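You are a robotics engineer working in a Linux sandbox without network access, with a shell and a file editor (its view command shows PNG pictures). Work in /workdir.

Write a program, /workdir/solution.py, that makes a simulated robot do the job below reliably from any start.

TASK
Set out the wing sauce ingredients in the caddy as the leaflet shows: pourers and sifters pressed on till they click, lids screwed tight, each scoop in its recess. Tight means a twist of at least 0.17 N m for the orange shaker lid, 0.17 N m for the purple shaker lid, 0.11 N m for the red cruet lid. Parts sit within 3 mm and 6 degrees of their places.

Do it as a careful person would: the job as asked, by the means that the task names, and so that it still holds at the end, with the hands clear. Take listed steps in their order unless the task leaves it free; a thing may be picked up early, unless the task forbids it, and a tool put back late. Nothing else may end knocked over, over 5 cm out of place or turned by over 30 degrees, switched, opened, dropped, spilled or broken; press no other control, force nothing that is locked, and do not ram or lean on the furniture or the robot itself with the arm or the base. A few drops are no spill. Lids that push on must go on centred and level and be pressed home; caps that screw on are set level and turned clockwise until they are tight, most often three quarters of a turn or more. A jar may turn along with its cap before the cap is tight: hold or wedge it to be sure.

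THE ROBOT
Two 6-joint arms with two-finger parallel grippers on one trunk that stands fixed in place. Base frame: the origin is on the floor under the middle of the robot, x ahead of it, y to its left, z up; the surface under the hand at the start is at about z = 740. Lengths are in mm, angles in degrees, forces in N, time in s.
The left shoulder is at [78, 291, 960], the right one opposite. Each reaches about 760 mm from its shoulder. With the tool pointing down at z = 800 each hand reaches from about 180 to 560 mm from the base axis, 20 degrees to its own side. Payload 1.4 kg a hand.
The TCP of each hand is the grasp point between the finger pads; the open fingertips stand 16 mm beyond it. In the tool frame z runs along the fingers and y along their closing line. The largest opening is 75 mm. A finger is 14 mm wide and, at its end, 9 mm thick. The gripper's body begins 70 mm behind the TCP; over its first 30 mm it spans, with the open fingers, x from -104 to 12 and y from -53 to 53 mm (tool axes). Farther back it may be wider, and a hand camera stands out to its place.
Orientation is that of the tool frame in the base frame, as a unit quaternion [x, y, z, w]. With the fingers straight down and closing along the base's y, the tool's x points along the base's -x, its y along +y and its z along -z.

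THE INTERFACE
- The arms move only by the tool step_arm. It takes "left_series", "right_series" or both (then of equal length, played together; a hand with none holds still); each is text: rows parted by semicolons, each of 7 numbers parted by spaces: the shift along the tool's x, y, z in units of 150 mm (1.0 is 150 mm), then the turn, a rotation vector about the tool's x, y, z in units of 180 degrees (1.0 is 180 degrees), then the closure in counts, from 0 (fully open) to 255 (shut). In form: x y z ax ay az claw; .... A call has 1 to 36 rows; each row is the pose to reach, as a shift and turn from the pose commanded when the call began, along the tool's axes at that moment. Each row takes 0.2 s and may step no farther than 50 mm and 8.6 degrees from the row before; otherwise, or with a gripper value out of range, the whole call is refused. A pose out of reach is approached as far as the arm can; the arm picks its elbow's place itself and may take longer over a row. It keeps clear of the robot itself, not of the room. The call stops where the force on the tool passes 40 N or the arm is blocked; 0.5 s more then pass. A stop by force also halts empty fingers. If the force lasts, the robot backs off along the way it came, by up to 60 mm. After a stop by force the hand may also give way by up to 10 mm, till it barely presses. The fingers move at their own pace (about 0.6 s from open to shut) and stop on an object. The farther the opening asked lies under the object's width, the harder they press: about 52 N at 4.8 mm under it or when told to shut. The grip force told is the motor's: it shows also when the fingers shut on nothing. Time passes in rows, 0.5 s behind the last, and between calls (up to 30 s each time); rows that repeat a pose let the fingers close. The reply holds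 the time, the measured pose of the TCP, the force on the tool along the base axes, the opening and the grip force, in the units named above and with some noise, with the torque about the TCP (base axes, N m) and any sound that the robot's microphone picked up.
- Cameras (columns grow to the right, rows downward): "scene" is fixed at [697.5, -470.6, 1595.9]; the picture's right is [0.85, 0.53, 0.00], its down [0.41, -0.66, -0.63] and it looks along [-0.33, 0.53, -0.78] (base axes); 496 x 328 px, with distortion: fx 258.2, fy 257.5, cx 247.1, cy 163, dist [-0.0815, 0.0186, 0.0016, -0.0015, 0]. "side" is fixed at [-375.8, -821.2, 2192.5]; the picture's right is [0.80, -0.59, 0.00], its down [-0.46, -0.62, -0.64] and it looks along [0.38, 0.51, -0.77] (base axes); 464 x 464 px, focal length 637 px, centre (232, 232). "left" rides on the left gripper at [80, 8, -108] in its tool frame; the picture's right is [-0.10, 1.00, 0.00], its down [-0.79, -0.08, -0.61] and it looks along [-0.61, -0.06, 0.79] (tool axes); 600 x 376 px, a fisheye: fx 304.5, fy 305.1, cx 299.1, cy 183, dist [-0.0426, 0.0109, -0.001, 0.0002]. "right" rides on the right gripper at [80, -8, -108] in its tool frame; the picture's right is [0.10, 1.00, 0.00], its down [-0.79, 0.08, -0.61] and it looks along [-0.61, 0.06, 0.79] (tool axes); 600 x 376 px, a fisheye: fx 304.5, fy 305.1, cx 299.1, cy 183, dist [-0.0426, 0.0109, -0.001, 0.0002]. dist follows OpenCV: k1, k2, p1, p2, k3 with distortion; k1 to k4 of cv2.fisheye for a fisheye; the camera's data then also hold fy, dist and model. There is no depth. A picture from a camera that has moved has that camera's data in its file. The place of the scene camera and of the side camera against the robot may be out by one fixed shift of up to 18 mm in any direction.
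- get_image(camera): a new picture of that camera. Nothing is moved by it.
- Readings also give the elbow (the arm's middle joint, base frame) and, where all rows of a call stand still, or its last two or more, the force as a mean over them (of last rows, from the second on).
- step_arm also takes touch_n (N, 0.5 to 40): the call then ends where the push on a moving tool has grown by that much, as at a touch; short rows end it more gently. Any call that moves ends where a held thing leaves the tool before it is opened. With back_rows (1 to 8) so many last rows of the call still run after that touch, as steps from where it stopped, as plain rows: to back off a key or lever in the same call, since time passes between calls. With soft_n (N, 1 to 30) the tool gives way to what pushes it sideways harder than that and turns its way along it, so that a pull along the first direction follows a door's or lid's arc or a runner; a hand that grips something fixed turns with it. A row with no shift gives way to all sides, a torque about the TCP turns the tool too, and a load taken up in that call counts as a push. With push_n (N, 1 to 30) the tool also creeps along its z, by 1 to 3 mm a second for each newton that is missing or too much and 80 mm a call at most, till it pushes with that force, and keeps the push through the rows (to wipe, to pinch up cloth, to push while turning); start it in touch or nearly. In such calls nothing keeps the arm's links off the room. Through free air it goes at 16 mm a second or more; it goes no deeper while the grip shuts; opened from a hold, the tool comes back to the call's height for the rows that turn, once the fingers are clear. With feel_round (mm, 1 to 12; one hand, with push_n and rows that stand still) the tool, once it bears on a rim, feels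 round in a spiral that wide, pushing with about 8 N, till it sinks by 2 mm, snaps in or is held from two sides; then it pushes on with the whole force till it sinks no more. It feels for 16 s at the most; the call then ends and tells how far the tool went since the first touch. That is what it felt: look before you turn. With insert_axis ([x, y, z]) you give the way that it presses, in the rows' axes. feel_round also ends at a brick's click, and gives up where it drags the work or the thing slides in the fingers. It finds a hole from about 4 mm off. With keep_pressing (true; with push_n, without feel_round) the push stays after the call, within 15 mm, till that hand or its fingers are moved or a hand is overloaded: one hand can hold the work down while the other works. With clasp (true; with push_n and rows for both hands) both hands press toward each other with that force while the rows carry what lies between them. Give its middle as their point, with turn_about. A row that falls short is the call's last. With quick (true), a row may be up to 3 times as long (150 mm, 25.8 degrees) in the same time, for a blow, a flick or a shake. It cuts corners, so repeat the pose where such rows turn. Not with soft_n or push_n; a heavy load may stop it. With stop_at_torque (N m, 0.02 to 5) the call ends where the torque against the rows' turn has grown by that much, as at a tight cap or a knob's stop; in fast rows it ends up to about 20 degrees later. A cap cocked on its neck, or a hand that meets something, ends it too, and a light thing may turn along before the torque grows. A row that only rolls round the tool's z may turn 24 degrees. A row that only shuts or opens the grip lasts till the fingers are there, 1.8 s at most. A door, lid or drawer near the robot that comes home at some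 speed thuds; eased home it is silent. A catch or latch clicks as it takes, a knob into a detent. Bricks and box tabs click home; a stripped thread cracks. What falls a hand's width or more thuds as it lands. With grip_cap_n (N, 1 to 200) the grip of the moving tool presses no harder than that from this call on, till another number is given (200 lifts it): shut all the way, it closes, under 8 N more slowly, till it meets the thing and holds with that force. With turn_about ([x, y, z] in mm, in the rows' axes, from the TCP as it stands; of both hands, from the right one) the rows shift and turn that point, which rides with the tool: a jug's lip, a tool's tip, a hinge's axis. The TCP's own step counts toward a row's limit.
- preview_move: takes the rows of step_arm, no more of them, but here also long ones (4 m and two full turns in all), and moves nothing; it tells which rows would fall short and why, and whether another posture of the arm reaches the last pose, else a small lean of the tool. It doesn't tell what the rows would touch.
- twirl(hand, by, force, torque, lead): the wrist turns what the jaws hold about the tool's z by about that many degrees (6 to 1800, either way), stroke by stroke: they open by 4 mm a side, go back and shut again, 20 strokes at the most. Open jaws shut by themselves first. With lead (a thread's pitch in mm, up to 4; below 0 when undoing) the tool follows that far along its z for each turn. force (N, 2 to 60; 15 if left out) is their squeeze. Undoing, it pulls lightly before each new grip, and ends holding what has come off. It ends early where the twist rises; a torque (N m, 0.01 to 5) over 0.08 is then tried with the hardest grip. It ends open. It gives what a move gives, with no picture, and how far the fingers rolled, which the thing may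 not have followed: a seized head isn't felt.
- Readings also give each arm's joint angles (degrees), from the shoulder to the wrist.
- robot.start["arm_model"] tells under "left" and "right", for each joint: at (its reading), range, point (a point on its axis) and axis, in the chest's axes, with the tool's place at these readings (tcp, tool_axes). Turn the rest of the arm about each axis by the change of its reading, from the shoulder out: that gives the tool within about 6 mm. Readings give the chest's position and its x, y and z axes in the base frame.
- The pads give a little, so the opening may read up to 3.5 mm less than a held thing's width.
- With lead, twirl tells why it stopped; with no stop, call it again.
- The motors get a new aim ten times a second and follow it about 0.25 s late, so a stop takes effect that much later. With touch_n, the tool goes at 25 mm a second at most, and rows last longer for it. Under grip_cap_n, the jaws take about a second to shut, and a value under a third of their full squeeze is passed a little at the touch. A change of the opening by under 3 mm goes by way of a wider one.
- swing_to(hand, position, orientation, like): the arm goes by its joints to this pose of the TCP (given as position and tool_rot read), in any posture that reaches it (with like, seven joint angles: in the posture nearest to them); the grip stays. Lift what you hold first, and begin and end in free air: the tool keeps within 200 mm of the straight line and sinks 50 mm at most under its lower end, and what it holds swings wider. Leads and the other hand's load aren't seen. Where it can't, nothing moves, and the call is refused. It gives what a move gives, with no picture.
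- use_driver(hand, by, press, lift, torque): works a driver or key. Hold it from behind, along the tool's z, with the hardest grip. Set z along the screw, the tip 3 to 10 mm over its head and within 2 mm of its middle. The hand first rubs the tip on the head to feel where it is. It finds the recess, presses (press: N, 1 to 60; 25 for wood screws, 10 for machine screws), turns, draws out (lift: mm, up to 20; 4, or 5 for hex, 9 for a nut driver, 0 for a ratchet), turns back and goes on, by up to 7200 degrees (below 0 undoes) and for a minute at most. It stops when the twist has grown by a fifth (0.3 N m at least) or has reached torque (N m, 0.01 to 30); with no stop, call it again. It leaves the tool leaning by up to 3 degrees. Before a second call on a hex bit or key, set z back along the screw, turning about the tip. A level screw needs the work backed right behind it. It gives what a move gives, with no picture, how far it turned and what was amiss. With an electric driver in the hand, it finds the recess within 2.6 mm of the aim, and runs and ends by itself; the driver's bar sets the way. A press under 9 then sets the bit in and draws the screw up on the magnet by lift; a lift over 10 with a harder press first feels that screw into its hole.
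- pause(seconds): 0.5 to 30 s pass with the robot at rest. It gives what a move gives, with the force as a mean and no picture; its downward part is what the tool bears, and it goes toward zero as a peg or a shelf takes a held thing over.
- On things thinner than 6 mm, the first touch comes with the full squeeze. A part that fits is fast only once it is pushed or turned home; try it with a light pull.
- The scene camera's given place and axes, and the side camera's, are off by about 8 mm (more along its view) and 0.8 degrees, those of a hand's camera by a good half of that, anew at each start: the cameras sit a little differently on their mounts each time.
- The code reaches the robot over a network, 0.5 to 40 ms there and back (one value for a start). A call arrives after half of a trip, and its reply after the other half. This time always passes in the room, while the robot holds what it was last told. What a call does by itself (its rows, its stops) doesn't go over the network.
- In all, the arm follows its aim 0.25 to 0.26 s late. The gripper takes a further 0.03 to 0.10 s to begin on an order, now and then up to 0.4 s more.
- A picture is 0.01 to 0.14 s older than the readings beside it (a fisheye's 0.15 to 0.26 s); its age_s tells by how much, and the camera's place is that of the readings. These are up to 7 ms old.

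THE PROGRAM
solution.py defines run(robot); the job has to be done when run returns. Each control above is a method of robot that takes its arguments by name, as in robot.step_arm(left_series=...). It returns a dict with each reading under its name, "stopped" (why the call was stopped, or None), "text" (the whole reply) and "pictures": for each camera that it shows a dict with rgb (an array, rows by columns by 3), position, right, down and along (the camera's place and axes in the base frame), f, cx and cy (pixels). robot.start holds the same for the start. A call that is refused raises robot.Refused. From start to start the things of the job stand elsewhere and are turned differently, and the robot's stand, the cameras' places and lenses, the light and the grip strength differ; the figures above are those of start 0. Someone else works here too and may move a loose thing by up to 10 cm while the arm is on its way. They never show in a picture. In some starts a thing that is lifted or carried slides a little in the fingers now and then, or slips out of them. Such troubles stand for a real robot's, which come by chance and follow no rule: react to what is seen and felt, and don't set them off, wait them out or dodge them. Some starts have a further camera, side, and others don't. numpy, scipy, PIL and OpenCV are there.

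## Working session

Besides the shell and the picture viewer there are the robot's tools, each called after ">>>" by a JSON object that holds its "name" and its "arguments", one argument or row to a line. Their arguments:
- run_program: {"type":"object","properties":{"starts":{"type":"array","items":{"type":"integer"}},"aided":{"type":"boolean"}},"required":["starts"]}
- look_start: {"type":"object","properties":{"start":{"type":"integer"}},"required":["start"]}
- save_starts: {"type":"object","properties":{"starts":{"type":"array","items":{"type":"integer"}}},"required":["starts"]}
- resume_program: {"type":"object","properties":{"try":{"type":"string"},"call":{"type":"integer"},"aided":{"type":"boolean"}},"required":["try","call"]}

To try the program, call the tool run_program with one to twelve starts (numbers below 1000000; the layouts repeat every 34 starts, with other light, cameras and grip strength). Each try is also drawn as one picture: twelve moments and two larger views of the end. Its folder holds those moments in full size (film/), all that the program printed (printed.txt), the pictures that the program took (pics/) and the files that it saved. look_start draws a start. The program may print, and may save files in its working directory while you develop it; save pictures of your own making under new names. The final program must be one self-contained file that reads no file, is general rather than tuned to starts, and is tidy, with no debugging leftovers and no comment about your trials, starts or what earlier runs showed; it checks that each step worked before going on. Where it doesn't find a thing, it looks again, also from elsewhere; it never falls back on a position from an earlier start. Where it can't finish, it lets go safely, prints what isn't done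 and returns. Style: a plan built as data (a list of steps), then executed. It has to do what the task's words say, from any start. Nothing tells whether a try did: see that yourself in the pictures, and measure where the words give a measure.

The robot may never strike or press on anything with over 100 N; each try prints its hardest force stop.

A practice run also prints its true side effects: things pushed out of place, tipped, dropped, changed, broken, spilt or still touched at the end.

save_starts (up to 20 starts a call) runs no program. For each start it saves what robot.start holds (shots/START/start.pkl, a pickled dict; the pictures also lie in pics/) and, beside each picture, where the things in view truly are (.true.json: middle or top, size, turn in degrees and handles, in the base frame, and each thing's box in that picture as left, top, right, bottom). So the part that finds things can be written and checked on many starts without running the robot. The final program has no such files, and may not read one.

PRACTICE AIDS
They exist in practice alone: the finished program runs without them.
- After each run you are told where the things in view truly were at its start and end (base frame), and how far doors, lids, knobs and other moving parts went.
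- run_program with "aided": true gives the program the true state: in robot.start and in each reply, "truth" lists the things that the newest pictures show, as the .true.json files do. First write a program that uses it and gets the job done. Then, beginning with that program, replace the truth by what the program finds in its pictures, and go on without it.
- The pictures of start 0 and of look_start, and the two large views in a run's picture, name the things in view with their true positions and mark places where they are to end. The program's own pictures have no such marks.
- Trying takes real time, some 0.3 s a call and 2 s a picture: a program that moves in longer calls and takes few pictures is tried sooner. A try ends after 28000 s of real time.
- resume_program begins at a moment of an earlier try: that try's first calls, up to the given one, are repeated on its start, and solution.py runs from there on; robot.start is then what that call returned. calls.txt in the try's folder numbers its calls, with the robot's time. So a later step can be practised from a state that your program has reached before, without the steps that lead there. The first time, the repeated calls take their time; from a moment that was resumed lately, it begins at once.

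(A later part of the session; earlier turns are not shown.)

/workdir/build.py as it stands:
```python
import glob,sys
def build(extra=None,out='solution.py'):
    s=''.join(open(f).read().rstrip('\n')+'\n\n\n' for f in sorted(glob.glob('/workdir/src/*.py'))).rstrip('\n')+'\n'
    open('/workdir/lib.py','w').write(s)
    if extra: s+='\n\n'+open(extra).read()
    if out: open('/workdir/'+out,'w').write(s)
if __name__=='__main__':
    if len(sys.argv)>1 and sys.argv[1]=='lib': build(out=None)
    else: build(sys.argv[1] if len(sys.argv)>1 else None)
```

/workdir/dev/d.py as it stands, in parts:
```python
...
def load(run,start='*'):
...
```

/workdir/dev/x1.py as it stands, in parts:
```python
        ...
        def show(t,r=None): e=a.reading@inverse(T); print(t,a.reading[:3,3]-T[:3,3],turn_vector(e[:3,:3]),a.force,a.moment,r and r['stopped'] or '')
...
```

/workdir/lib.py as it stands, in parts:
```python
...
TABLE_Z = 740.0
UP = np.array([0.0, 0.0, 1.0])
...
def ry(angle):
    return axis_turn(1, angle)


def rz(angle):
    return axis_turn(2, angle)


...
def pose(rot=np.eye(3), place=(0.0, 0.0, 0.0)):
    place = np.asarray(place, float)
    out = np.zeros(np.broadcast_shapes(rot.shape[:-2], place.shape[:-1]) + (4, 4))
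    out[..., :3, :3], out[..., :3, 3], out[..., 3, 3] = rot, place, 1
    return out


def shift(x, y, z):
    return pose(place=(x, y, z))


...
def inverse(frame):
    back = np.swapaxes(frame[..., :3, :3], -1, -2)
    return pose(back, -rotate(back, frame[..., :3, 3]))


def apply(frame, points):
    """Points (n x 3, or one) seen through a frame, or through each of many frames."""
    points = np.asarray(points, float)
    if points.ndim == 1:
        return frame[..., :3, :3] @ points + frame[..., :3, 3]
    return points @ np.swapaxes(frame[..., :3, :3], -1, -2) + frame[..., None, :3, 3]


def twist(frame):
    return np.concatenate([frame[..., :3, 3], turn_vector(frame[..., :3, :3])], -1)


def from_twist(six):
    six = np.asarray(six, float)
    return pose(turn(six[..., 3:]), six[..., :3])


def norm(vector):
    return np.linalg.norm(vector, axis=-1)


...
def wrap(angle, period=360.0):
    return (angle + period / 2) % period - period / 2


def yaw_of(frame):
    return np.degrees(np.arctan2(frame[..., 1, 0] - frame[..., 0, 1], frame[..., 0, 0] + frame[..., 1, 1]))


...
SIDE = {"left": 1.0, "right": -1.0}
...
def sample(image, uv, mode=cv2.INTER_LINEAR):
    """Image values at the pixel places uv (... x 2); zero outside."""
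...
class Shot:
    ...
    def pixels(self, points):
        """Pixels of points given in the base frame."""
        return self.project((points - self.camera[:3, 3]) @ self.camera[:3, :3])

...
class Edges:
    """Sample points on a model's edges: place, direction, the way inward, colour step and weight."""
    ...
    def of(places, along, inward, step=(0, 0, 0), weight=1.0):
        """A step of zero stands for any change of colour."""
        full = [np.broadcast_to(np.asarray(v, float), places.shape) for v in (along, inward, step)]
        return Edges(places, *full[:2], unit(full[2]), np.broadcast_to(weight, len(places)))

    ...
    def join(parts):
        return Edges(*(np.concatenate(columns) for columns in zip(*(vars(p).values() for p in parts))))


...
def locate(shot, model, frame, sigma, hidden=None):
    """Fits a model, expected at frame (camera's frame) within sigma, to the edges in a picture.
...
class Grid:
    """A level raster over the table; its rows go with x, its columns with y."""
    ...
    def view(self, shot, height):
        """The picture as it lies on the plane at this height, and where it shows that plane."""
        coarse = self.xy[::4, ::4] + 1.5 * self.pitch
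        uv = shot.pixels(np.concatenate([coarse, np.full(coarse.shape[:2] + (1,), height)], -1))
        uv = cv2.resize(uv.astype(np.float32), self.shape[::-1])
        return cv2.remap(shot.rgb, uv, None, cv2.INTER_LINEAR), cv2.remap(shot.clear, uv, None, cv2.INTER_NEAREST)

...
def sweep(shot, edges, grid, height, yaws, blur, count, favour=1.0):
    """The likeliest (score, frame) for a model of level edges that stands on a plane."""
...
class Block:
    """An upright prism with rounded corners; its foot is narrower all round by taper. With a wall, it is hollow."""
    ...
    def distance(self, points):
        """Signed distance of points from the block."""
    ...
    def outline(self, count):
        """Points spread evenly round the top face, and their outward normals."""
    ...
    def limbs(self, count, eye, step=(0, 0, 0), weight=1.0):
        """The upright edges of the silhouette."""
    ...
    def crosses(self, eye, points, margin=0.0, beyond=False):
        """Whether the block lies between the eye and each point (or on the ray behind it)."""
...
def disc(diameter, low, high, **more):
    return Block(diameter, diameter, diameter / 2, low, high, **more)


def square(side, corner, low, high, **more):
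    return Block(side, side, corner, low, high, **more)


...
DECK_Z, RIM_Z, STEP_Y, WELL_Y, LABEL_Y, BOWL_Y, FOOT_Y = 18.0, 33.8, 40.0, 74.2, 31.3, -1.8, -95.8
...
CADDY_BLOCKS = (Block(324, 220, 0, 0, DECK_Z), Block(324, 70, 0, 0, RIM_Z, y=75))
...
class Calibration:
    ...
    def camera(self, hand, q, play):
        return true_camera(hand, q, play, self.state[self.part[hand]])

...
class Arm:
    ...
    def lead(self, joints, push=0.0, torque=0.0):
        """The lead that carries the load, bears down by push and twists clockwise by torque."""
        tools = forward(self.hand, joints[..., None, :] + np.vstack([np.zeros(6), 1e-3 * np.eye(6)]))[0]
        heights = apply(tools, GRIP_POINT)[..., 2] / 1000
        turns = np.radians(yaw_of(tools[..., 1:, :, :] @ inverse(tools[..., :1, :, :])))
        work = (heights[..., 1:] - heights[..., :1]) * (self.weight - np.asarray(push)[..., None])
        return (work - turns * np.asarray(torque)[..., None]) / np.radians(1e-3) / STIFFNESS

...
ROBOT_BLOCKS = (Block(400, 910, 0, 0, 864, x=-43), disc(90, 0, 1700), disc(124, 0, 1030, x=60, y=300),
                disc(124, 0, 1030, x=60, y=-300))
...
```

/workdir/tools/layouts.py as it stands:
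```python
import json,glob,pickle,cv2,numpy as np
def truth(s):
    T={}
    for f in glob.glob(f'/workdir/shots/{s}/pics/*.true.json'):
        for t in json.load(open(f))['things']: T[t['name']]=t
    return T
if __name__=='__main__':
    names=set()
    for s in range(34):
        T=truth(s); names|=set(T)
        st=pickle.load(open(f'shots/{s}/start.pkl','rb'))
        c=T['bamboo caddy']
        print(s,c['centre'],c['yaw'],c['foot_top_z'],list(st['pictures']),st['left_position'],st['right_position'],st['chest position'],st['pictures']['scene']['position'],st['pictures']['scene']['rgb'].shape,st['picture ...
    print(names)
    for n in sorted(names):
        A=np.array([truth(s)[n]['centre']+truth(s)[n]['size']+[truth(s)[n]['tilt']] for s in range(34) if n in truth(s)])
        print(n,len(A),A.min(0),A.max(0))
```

View /workdir/view/a.png

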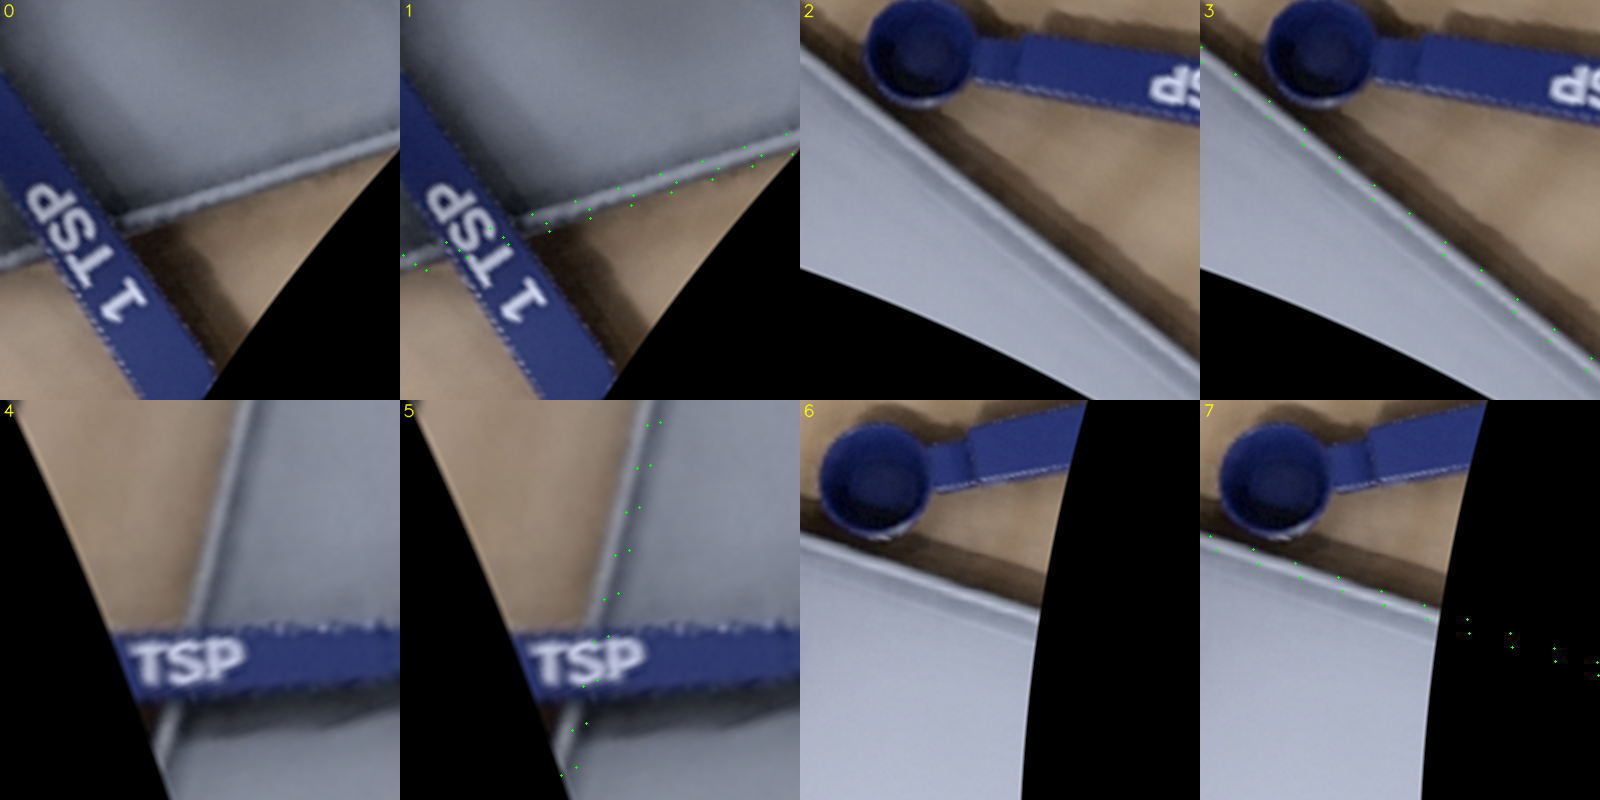

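```bash
cd /workdir && cat > src/02t_things.py <<'E'
# ---------------------------------------------------------------------------- things


@dataclass(frozen=True)
class Kind:
    """What is known of a thing beforehand. Its frame has its origin under its upright axis.

    drawn lists blocks, the one of its colour first, each with the weights of its rim, its sides and its foot.
    colour is a logarithm, taken against the caddy's bamboo. grips lists places to hold it by, each as
    (point under the fingertips, width, headings); period is the turn after which it looks the same.
    """
    name: str
    family: str
    colour: tuple
    drawn: tuple
    solids: tuple
    grips: tuple
    period: float = 0.0
    weight: float = 0.0

    @property
    def top(self):
        return max(block.high for block in self.solids)

    def edges(self, eye):
        parts = []
        for block, rim, sides, foot in self.drawn:
            around = 4 * int(np.clip((block.width + block.depth) / 7, 3, 11))
            upward = int(np.clip((block.high - block.low) / 4 + 1, 2, 10))
            own = Edges.join([block.rim(around, weight=rim), block.limbs(upward, eye, weight=sides),
                              block.foot(around, eye, weight=foot)])
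            own = own[own.weight > 0]
            for other, _, solid, _ in self.drawn:
                if self.family != "bottle" and solid and other.high > block.high:
                    own = own[~other.crosses(eye, own.places, -0.3)]
            parts.append(own)
        return Edges.join(parts)

    def rims(self, only_round):
        return Edges.join([block.rim(40, weight=rim) for block, rim, _, _ in self.drawn
                           if rim == 1 and (block.depth == 2 * block.corner or not only_round)])


def cruet(name, colour, weight, side, corner, neck, bore, heights):
    fill, shoulder_z, neck_z, top = heights
    tube = disc(neck, neck_z, top)
    drawn = ((square(side - 3.8, corner - 1.9, 4, fill), 1, 1, 0.6), (tube, 1, 1, 1), (disc(bore, 0, top), 0.4, 0, 0))
    solids = (square(side, corner, 0, shoulder_z), disc(neck, shoulder_z, neck_z, taper=(neck - side) / 2), tube)
    return Kind(name, "bottle", colour, drawn, solids, (((0, 0, neck_z + 2), neck, None),),
                0 if 2 * corner == side else 90, weight)


def shaker(name, colour, weight, side, mouth, ring, fill, top):
    drawn = ((square(side - 4, 7.6, 5, fill), 1, 1, 0.6), (disc(mouth, top - 8, top), 1, 1, 0),
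             (disc(mouth - 4, 0, top), 0.6, 0, 0), (disc(ring, top - 16, top - 8), 0.5, 1, 1))
    solids = (square(side, 9, 0, top - 22), disc(ring, 0, top - 8), disc(mouth, 0, top))
    return Kind(name, "bottle", colour, drawn, solids, (((0, 0, top - 14), ring, None),), 90, weight)


def pourer(name, colour, size):
    collar, spout = disc(size, 0, 13.8), disc(14.6, 13.8, 29.2)
    return Kind(name, "pourer", colour, ((collar, 1, 1, 1), (spout, 1, 1, 0), (disc(10.4, 0, 29.2), 1, 0, 0)),
                (collar, spout), (((0, 0, 2.5), size, None),))


def cap(name, family, colour, size, top, grip_low):
    body = disc(size, 0, top)
    return Kind(name, family, colour, ((body, 1, 1, 1),), (body,), (((0, 0, grip_low), size, None),))


def scoop(name, size, top):
    bowl, peg = disc(size, 0, top, taper=size / 10), disc(8, 0, 10, y=FOOT_Y - BOWL_Y)
    start = size / 2 + 9.6
    handle = Block(12.5, 101.5 - start, 3, 10.5, 15.2, y=-(101.5 + start) / 2)
    neck = Block(9, 12, 0, top - 4, top, y=-size / 2 - 5)
    grips = tuple(((0, -along, 7.0), 12.5, (90, -90)) for along in (start + 9, start + 24, 76))
    slanted = tuple(90 + lean + back for lean in (-45, -30, -15, 0, 15, 30, 45) for back in (0, 180))
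    return Kind(name, "scoop", (-2.45, -2.1, -0.9), ((bowl, 1, 1, 1), (handle, 1, 0, 1)), (bowl, handle, peg, neck),
                grips + (((0, 0, top - 5), size, slanted),), 360)


KINDS = {kind.name: kind for kind in (
    cruet("soy cruet", (-0.95, -0.75, -0.25), 2.2, 41, 20.5, 19.3, 14.5, (78.2, 84, 101, 122)),
    cruet("vinegar cruet", (0.27, 0.5, 0.8), 2.5, 46, 23, 24.7, 19.8, (78.6, 84, 101, 126)),
    cruet("maple cruet", (0.0, -0.2, -0.22), 3.7, 44.5, 9, 23.1, 18.4, (85.7, 92, 108, 128)),
    shaker("ginger shaker", (-0.03, 0.1, 0.27), 1.5, 42, 29.7, 36.1, 61.2, 88),
    shaker("garlic shaker", (0.13, 0.4, 0.82), 1.8, 50.5, 37.4, 43.4, 66.8, 94),
    pourer("blue pourer", (-1.7, -0.9, 0.1), 26), pourer("beige pourer", (0.0, 0.1, 0.35), 31.8),
    cap("yellow sifter", "sifter", (0.1, 0.2, -0.4), 35.1, 8.6, 1.5),
    cap("white sifter", "sifter", (0.2, 0.4, 0.9), 42.5, 8.6, 1.5),
    cap("red cruet lid", "lid", (0.0, -1.0, -0.5), 29.4, 16.5, 4),
    cap("orange shaker lid", "lid", (0.1, -0.2, -0.9), 42.4, 19.3, 5),
    cap("purple shaker lid", "lid", (-0.5, -0.6, 0.5), 50.5, 19.3, 5),
    scoop("half teaspoon scoop", 22.2, 11.6), scoop("teaspoon scoop", 27.5, 13.2),
    scoop("half tablespoon scoop", 31.6, 15.0), scoop("tablespoon scoop", 39.6, 19.0))}

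TRAY_RIM, TRAY_FLOOR = Block(320, 240, 16, 0, 12, wall=3), Block(320, 240, 16, 0, 4)
CARD_LEAN, CARD_WIDTH, CARD_HEIGHT = 29.5, 425.0, 304.0
BLUER = (-0.3, 0.3, 1)


def tray_edges(eye):
    return TRAY_RIM.rim(140, BLUER)


def leaflet_edges(eye):
    """The leaflet's frame has its origin in the middle of its foot, and x toward its back."""
    part, slope, sideways = np.linspace(0.03, 0.97, 30)[:, None], ry(CARD_LEAN) @ UP, np.array([0, 1.0, 0])
    return Edges.join([Edges.of((part - 0.5) * CARD_WIDTH * sideways, sideways, slope, BLUER)]
                      + [Edges.of(side * CARD_WIDTH / 2 * sideways + part * CARD_HEIGHT * slope, slope, -side * sideways)
                         for side in (-1, 1)])
E
cat > src/06_room.py <<'E'
# ---------------------------------------------------------------------------- the room

TABLE_LOW, TABLE_HIGH = np.array([150.0, -540.0]), np.array([810.0, 780.0])
TALLEST = 135.0


def table_points(pitch):
    xs, ys = (np.arange(low, high, pitch) for low, high in zip(TABLE_LOW + pitch / 2, TABLE_HIGH))
    return np.stack(np.meshgrid(xs, ys, TABLE_Z), -1).reshape(-1, 3)


class Room:
    """Where things are. What stands in the caddy is kept in the caddy's frame and moves with it."""

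    def __init__(self, calibration):
        self.calibration = calibration
        self.loose, self.seated, self.trays, self.leaflet = {}, {}, [], None

    @property
    def caddy(self):
        return self.calibration.caddy

    def frames(self, skip=()):
        known = {**self.loose, **{name: self.caddy @ frame for name, frame in self.seated.items()}}
        return {name: frame for name, frame in known.items() if name not in skip}

    def forget(self, name):
        self.loose.pop(name, None)
        self.seated.pop(name, None)

    def floors(self):
        return ([(pose(), Block(3000, 3000, 0, 0, TABLE_Z)), (self.caddy, CADDY_BLOCKS[0])]
                + [(tray, TRAY_FLOOR) for tray in self.trays])

    def level(self, places):
        """The height of the surface under each place."""
        under = np.concatenate([places[..., :2], np.full(places.shape[:-1] + (1,), TABLE_Z)], -1)
        return np.max([np.where(block.distance(apply(inverse(frame), under)) < 0.01, frame[2, 3] + block.high, 0)
                       for frame, block in self.floors()], 0)

    def card(self):
        """The leaflet; while it is not found, all the room that it may take."""
        foot, width = (shift(560, 0, TABLE_Z), 3000) if self.leaflet is None else (self.leaflet, CARD_WIDTH + 8)
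        return foot @ pose(ry(CARD_LEAN)), Block(200, width, 0, -100, CARD_HEIGHT + 5, x=98)

    def things(self, skip=()):
        return [(frame, block) for name, frame in self.frames(skip).items() for block in KINDS[name].solids]

    def walls(self, skip=()):
        """All that stands up from the floors."""
        return ([(pose(), block) for block in ROBOT_BLOCKS] + [(tray, TRAY_RIM) for tray in self.trays]
                + [self.card(), (self.caddy, CADDY_BLOCKS[1])] + self.things(skip))

    def obstacles(self, skip=()):
        return self.floors() + self.walls(skip)

    def overhead(self):
        """Obstacles for an arm that can't be sure where things stand."""
        return self.walls() + [(pose(), Block(3000, 3000, 0, 0, TABLE_Z + TALLEST))]

    def cover(self, shot, skip=(), more=()):
        """Tells which points (camera's frame) lie behind something."""
        blocks = self.things(skip) + list(more) + [(pose(), ROBOT_BLOCKS[0])]

        def hidden(points):
            points, covered = apply(shot.camera, points), np.zeros(len(points), bool)
            for frame, block in blocks:
                back = inverse(frame)
                covered |= block.crosses(apply(back, shot.camera[:3, 3]), apply(back, points), 1.0)
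            return covered
        return hidden


# ---------------------------------------------------------------------------- finding things

FOUND = 0.42


def bamboo_colour(shots, caddy):
    """The deck's colour in one camera's pictures, where it has no glare."""
    deck = apply(caddy, [[x, y, DECK_Z] for x in range(-70, 150, 15) for y in (-70, -55, -40)])
    colours = np.vstack([sample(shot.rgb, shot.pixels(deck))[shot.quality(deck) > 0] for shot in shots])
    order = np.argsort(colours[:, 2] / colours[:, 0])
    return colours[order[len(order) // 10:len(order) // 2]].mean(0)


def likeness(kind, colours, bamboo):
    """How like the thing's colour these are, from 0 to 1; glare may pale it."""
    best = 0
    for glare in (0.0, 0.15, 0.4):
        miss = np.log(np.maximum((colours + 8) / (bamboo + 8), 0.01) / (np.exp(kind.colour) + glare * np.array([1, 1.3, 2])))
        light = miss.mean(-1, keepdims=True)
        best = np.maximum(best, (1 - 0.6 * glare) / (1 + ((miss - light) ** 2).sum(-1) / 0.12 + light[..., 0] ** 2 / 0.7))
    return best


def window(shot, pitch, least):
    """A raster over the part of the table that a picture shows well."""
    points = table_points(30)
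    shown = points[shot.quality(points) > least, :2]
    return Grid(shown.min(0) - 30, shown.max(0) + 30, pitch) if len(shown) else None


def distinct(hints, apart, count):
    """The best supported places among (score, frame) hints from several pictures."""
    chosen, places = [], np.array([frame[:2, 3] for _, frame in hints]).reshape(-1, 2)
    scores = np.array([score for score, _ in hints])
    backing = [score + 0.3 * np.sort(scores[norm(places - place) < apart])[-4:].sum() for score, place in zip(scores, places)]
    for index in np.argsort(backing)[::-1]:
        if all(norm(places[index] - frame[:2, 3]) > apart for frame in chosen) and len(chosen) < count:
            chosen.append(hints[index][1])
    return chosen


def examine(model, points, frame, sigma, shots, judge=lambda shot, frame: 1.0):
    """How well the pictures that show a place best bear out a model there, and the pose they give it."""
    views = sorted(((shot.quality(apply(frame, points)).mean(), k) for k, shot in enumerate(shots)), reverse=True)
    results = []
    for quality, index in views[:4]:
        shot = shots[index]
        if quality > max(0.15, 0.4 * views[0][0]):
            fit = locate(shot, model, inverse(shot.camera) @ frame, sigma)
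            found = shot.camera @ fit.frame
            results.append((fit.support * min(1, 2 * fit.seen) * judge(shot, found), quality, found))
    if not results:
        return 0.0, frame
    merits, qualities, frames = (np.array(column) for column in zip(*results))
    weights = qualities * (merits + 0.01) ** 3
    return (0.6 * merits.max() + 0.4 * merits @ qualities / (qualities.sum() + 0.1),
            frame @ from_twist(weights @ twist(inverse(frame) @ frames) / weights.sum()))


def find_furniture(room, shots):
    """Finds the two trays and the leaflet."""
    for model, height, yaws, count in ((tray_edges, 12, np.arange(0, 180, 4), 2), (leaflet_edges, 0, np.arange(-20, 21, 2), 1)):
        edges, grid = model(None), Grid(TABLE_LOW - 60, TABLE_HIGH + 60, 4.0)
        off_caddy = CADDY_BLOCKS[0].distance(apply(inverse(room.caddy), np.dstack([grid.xy, np.full(grid.shape, TABLE_Z)]))) > 20
        hints = [hint for shot in shots
                 for hint in sweep(shot, edges[edges.places[:, 2] == height], grid, TABLE_Z, yaws, 1.2, 3, off_caddy)]
        sigma = np.array([7, 7 if count == 2 else 25, 3, 0.4, 0.4, 2])
        results = [examine(model, edges.places[edges.places[:, 2] < 100], frame, sigma, shots)
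                   for frame in distinct(hints, 30, 8)]
        found = []
        for merit, frame in sorted(results, key=lambda result: -result[0]):
            if merit > 0.55 and len(found) < count and all(norm(frame[:2, 3] - other[:2, 3]) > 200 for other in found):
                found.append(pose(rz(yaw_of(frame)), [*frame[:2, 3], TABLE_Z]))
        if count == 2:
            room.trays = found
        elif found:
            room.leaflet = found[0]


def hints_of(kind, shot, room, allowed):
    """Places in one picture with the thing's colour and the circles of its rims."""
    grid, body = window(shot, 1.6, 0.3), kind.drawn[0][0]
    if grid is None:
        return []
    colours = cv2.GaussianBlur(grid.view(shot, TABLE_Z + 3 + body.high)[0], (0, 0), body.width / 14)[::2, ::2]
    cells = np.dstack([grid.xy[::2, ::2], np.full(colours.shape[:2], TABLE_Z)])
    favour = (likeness(kind, colours, shot.bamboo) * allowed(cells) * np.minimum(shot.quality(cells.reshape(-1, 3) + [0, 0, kind.top / 2]) / 0.4, 1).reshape(cells.shape[:2]))
    return sweep(shot, kind.rims(True), grid, TABLE_Z + 3, [0], 0.6, 3, cv2.resize(favour, grid.shape[::-1]))


def weigh_up(kind, frame, shots, room):
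    """The merit of a hint, and the pose that the pictures give the thing there."""
    frame = pose(frame[:3, :3], [*frame[:2, 3], room.level(frame[:3, 3])])
    body = kind.drawn[0][0]
    points = np.vstack([block.outline(6)[0] for block, _, _, _ in kind.drawn])
    if kind.period:
        grid = Grid(frame[:2, 3] - 110 * kind.period / 360 - 20, frame[:2, 3] + 110 * kind.period / 360 + 20, 1.6)
        near = np.exp(-norm(grid.xy - frame[:2, 3]) ** 2 / 200)
        best = sorted(shots, key=lambda shot: -shot.quality(apply(frame, points[:6])).mean())[:3]
        turns = [hint for shot in best
                 for hint in sweep(shot, kind.rims(False), grid, frame[2, 3], np.arange(0, kind.period, 5), 1.0, 1, near)]
        frame = max(turns, key=lambda hint: hint[0], default=(0, frame))[1]

    def judge(shot, found):
        patch = apply(found, disc(0.65 * body.width, 0, body.high).outline(16)[0])
        return np.sqrt(likeness(kind, np.median(sample(shot.rgb, shot.pixels(patch)), 0), shot.bamboo))
    lean = 3.0 if kind.family == "scoop" else 0.4
    return examine(kind.edges, points, frame, np.array([5, 5, 3, lean, 0.4, 4 if kind.period else 0.01]), shots, judge)


def find_things(room, names, shots, in_caddy=False):
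    """Enters those of these things into the room that the pictures show."""
    card, block = room.card()

    def allowed(places):
        off_caddy = CADDY_BLOCKS[0].distance(apply(inverse(room.caddy), places)) > 4
        return (off_caddy | in_caddy) & ((block.distance(apply(inverse(card), places)) > 4) | (room.leaflet is None))

    leads = []
    for name in names:
        hints = [hint for shot in shots for hint in hints_of(KINDS[name], shot, room, allowed)]
        leads += [(*weigh_up(KINDS[name], frame, shots, room), name) for frame in distinct(hints, 14, 5)]
    for merit, frame, name in sorted(leads, key=lambda lead: -lead[0]):
        taken = any(block.distance(apply(inverse(other), apply(frame, (0, 0, 5)))) < 4 for other, block in room.things())
        if merit > FOUND and name not in room.frames() and not taken:
            room.loose[name] = pose(rz(yaw_of(frame)), [*frame[:2, 3], room.level(frame[:3, 3])])
    return leads
E
cat > dev/det.py <<'E'
from d import *
from colours import frames
def detect(run,s,show=False):
    shots,cal,_=load(run,s); shots=[S for S in shots if S.tag in('cal','survey')]; F=frames(s,cal); room=Room(cal)
    for h in SIDE:
        b=bamboo_colour([S for S in shots if S.hand==h],cal.caddy)
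        for S in shots:
            if S.hand==h: S.bamboo=b
    t=time.time(); find_furniture(room,shots); t1=time.time(); leads=find_things(room,list(KINDS),shots); t2=time.time()
    out=[f'start {s} {t1-t:.0f}s {t2-t1:.0f}s trays {[twist(T)[[0,1,5]].round() for T in room.trays]} leaf {None if room.leaflet is None else twist(room.leaflet)[[0,1,5]].round()}']; line=''
    for n,k in KINDS.items():
        ref=F.get(n,room.loose.get(n)); L=[(m,norm(f[:2,3]-ref[:2,3]) if ref is not None else 99,f) for m,f,nn in leads if nn==n]
        good=max([m for m,dd,f in L if dd<18],default=0); bad=max([m for m,dd,f in L if dd>=18],default=0)
        err=norm(room.loose[n][:2,3]-ref[:2,3]) if n in room.loose else 999; dy=wrap(yaw_of(room.loose[n])-yaw_of(ref),k.period) if k.period and n in room.loose else 0
        line+=f'{good*100:2.0f}/{bad*100:2.0f}({err:2.0f}) '
        if err>15 or abs(dy)>8: out.append(f'   !! {n} err {err:.0f} yaw {dy:.0f} true {None if ref is None else ref[:3,3]} '+str([(round(m,2),f[:2,3].round()) for m,dd,f in L]))
    out.insert(1,line); pickle.dump((cal.state,cal.mount,room.loose,room.trays,room.leaflet),open(f'/workdir/dev/rooms/{s%34}.pkl','wb')); return '\n'.join(out)
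def job(a): return detect(*a)
if __name__=='__main__':
    import multiprocessing as mp; cv2.setNumThreads(1)
    jobs=[tuple(map(int,a.split(':'))) for a in sys.argv[1:]]
    print('soy       vinegar   maple     ginger    garlic    blue      beige     yellow    white     red       orange    purple    1/2tsp    tsp       1/2tbsp   tbsp')
    with mp.Pool(2) as p:
        for r in p.imap(job,jobs): print(r,flush=True)
E
mkdir -p dev/rooms; python3 build.py lib; cd dev; export OMP_NUM_THREADS=1 OPENBLAS_NUM_THREADS=1; time python3 det.py 15:0 14:1 14:2 14:3 14:7 14:9 14:12
```

```text
soy       vinegar   maple     ginger    garlic    blue      beige     yellow    white     red       orange    purple    1/2tsp    tsp       1/2tbsp   tbsp
start 0 8s 53s trays [array([ 394., -153.,   -0.]), array([397., 482.,   0.])] leaf [617. 119.  -1.]
68/34( 6) 65/33( 4) 68/27( 7) 60/32( 8) 65/41( 7)  0/32(999) 69/45( 3) 82/39( 6) 74/51( 2) 73/38( 0) 88/40( 3) 81/31( 4) 62/58( 4) 70/58( 5) 69/55( 3) 61/46( 7) 
   !! blue pourer err 999 yaw 0 true [ 264.25 -308.52  739.5 ] [(np.float64(0.32), array([296., -38.])), (np.float64(0.25), array([378., -54.])), (np.float64(0.24), array([ 296., -150.])), (np.float64(0.26), array([214.,  17.])), (np.float64(0.2), array([211., -46.]))]
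start 1 9s 57s trays [array([471., 322.,   2.]), array([ 511., -295.,    1.])] leaf [686.  69.   1.]
73/37( 4) 71/34( 2) 70/26( 3) 59/31( 3) 60/37( 3) 71/35( 4) 74/43( 2) 85/35( 2) 84/48( 1) 83/35( 0) 84/42( 3) 87/34( 2) 69/60( 3) 65/58( 3) 67/57( 3) 70/51( 4) 
start 2 11s 49s trays [array([ 410., -296.,    1.]), array([392., 338.,   2.])] leaf [615.  71.   0.]
69/30(11) 68/41( 9) 70/25( 3) 60/26( 4) 60/38( 3) 61/29( 6) 66/43( 2) 65/38( 3) 65/56( 2) 73/43( 0) 87/36( 4) 80/37( 2) 72/57( 2) 62/62( 5) 67/58( 3) 62/50( 2) 
start 3 10s 50s trays [array([ 500., -252.,    0.]), array([504., 375.,  -0.])] leaf [708.  91.   1.]
70/33( 3) 75/32( 3)  0/28(999) 61/29( 2) 65/41( 2) 64/33( 1) 73/39( 1) 85/31( 2) 79/49( 1) 79/36( 0) 92/33( 2) 82/32( 2) 74/50( 0) 65/59( 1) 70/61( 1) 68/44( 1) 
   !! maple cruet err 999 yaw 0 true [537.96 292.85 744.  ] [(np.float64(0.25), array([380.,  74.])), (np.float64(0.2), array([373., -65.])), (np.float64(0.22), array([387.,  64.])), (np.float64(0.22), array([412.,  12.])), (np.float64(0.28), array([380.,  36.]))]
start 7 8s 46s trays [array([ 409., -202.,    1.]), array([396., 434.,   1.])] leaf [630. 158.  -1.]
59/35( 4) 65/38( 4) 60/30( 5) 51/41( 4) 59/35( 2) 61/27( 6) 66/42( 7) 76/31( 7) 75/42( 0) 62/37( 0) 85/33( 2) 81/34( 0) 71/62( 8) 71/61( 7) 68/52( 3) 72/45( 5) 
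start 9 9s 47s trays [array([ 410., -107.,   -0.]), array([413., 526.,  -1.])] leaf [644. 226.  -1.]
75/34( 3) 67/32( 5) 60/25( 5) 62/32( 1) 62/31( 2) 65/29( 1) 63/40( 1) 79/31( 2) 77/55( 1) 80/34( 0) 80/35( 6) 83/34( 3) 70/57( 6) 67/57( 6) 65/61( 3) 67/41( 5) 
start 12 8s 46s trays [array([ 386., -313.,   -1.]), array([401., 327., 178.])] leaf [623.  14.  -0.]
68/31( 5) 73/32( 2) 70/27( 2)  0/33(999)  0/35(999) 68/35( 9) 73/35( 6) 86/37( 4) 82/38( 3) 86/36( 0) 88/30( 2) 78/33( 4) 72/58(11) 30/59(999) 67/52( 4) 70/48(10) 
   !! ginger shaker err 999 yaw 0 true [364.41 328.5  744.  ] [(np.float64(0.22), array([ 463., -108.])), (np.float64(0.24), array([ 468., -112.])), (np.float64(0.33), array([ 469., -164.])), (np.float64(0.3), array([ 476., -150.])), (np.float64(0.28), array([ 462., -219.]))]
   !! garlic shaker err 999 yaw 0 true [370.64 476.42 740.  ] [(np.float64(0.35), array([416., 230.])), (np.float64(0.26), array([582., -78.])), (np.float64(0.29), array([590., -10.])), (np.float64(0.16), array([329., 225.])), (np.float64(0.28), array([587., -73.]))]
   !! teaspoon scoop err 999 yaw 0 true [ 288.68 -296.74  744.  ] [(np.float64(0.58), array([ 364., -229.])), (np.float64(0.3), array([ 284., -295.])), (np.float64(0.59), array([ 364., -227.])), (np.float64(0.51), array([ 364., -479.])), (np.float64(0.34), array([437., 355.]))]
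real	3m51.241s
user	6m45.170s
sys	0m3.200s
```

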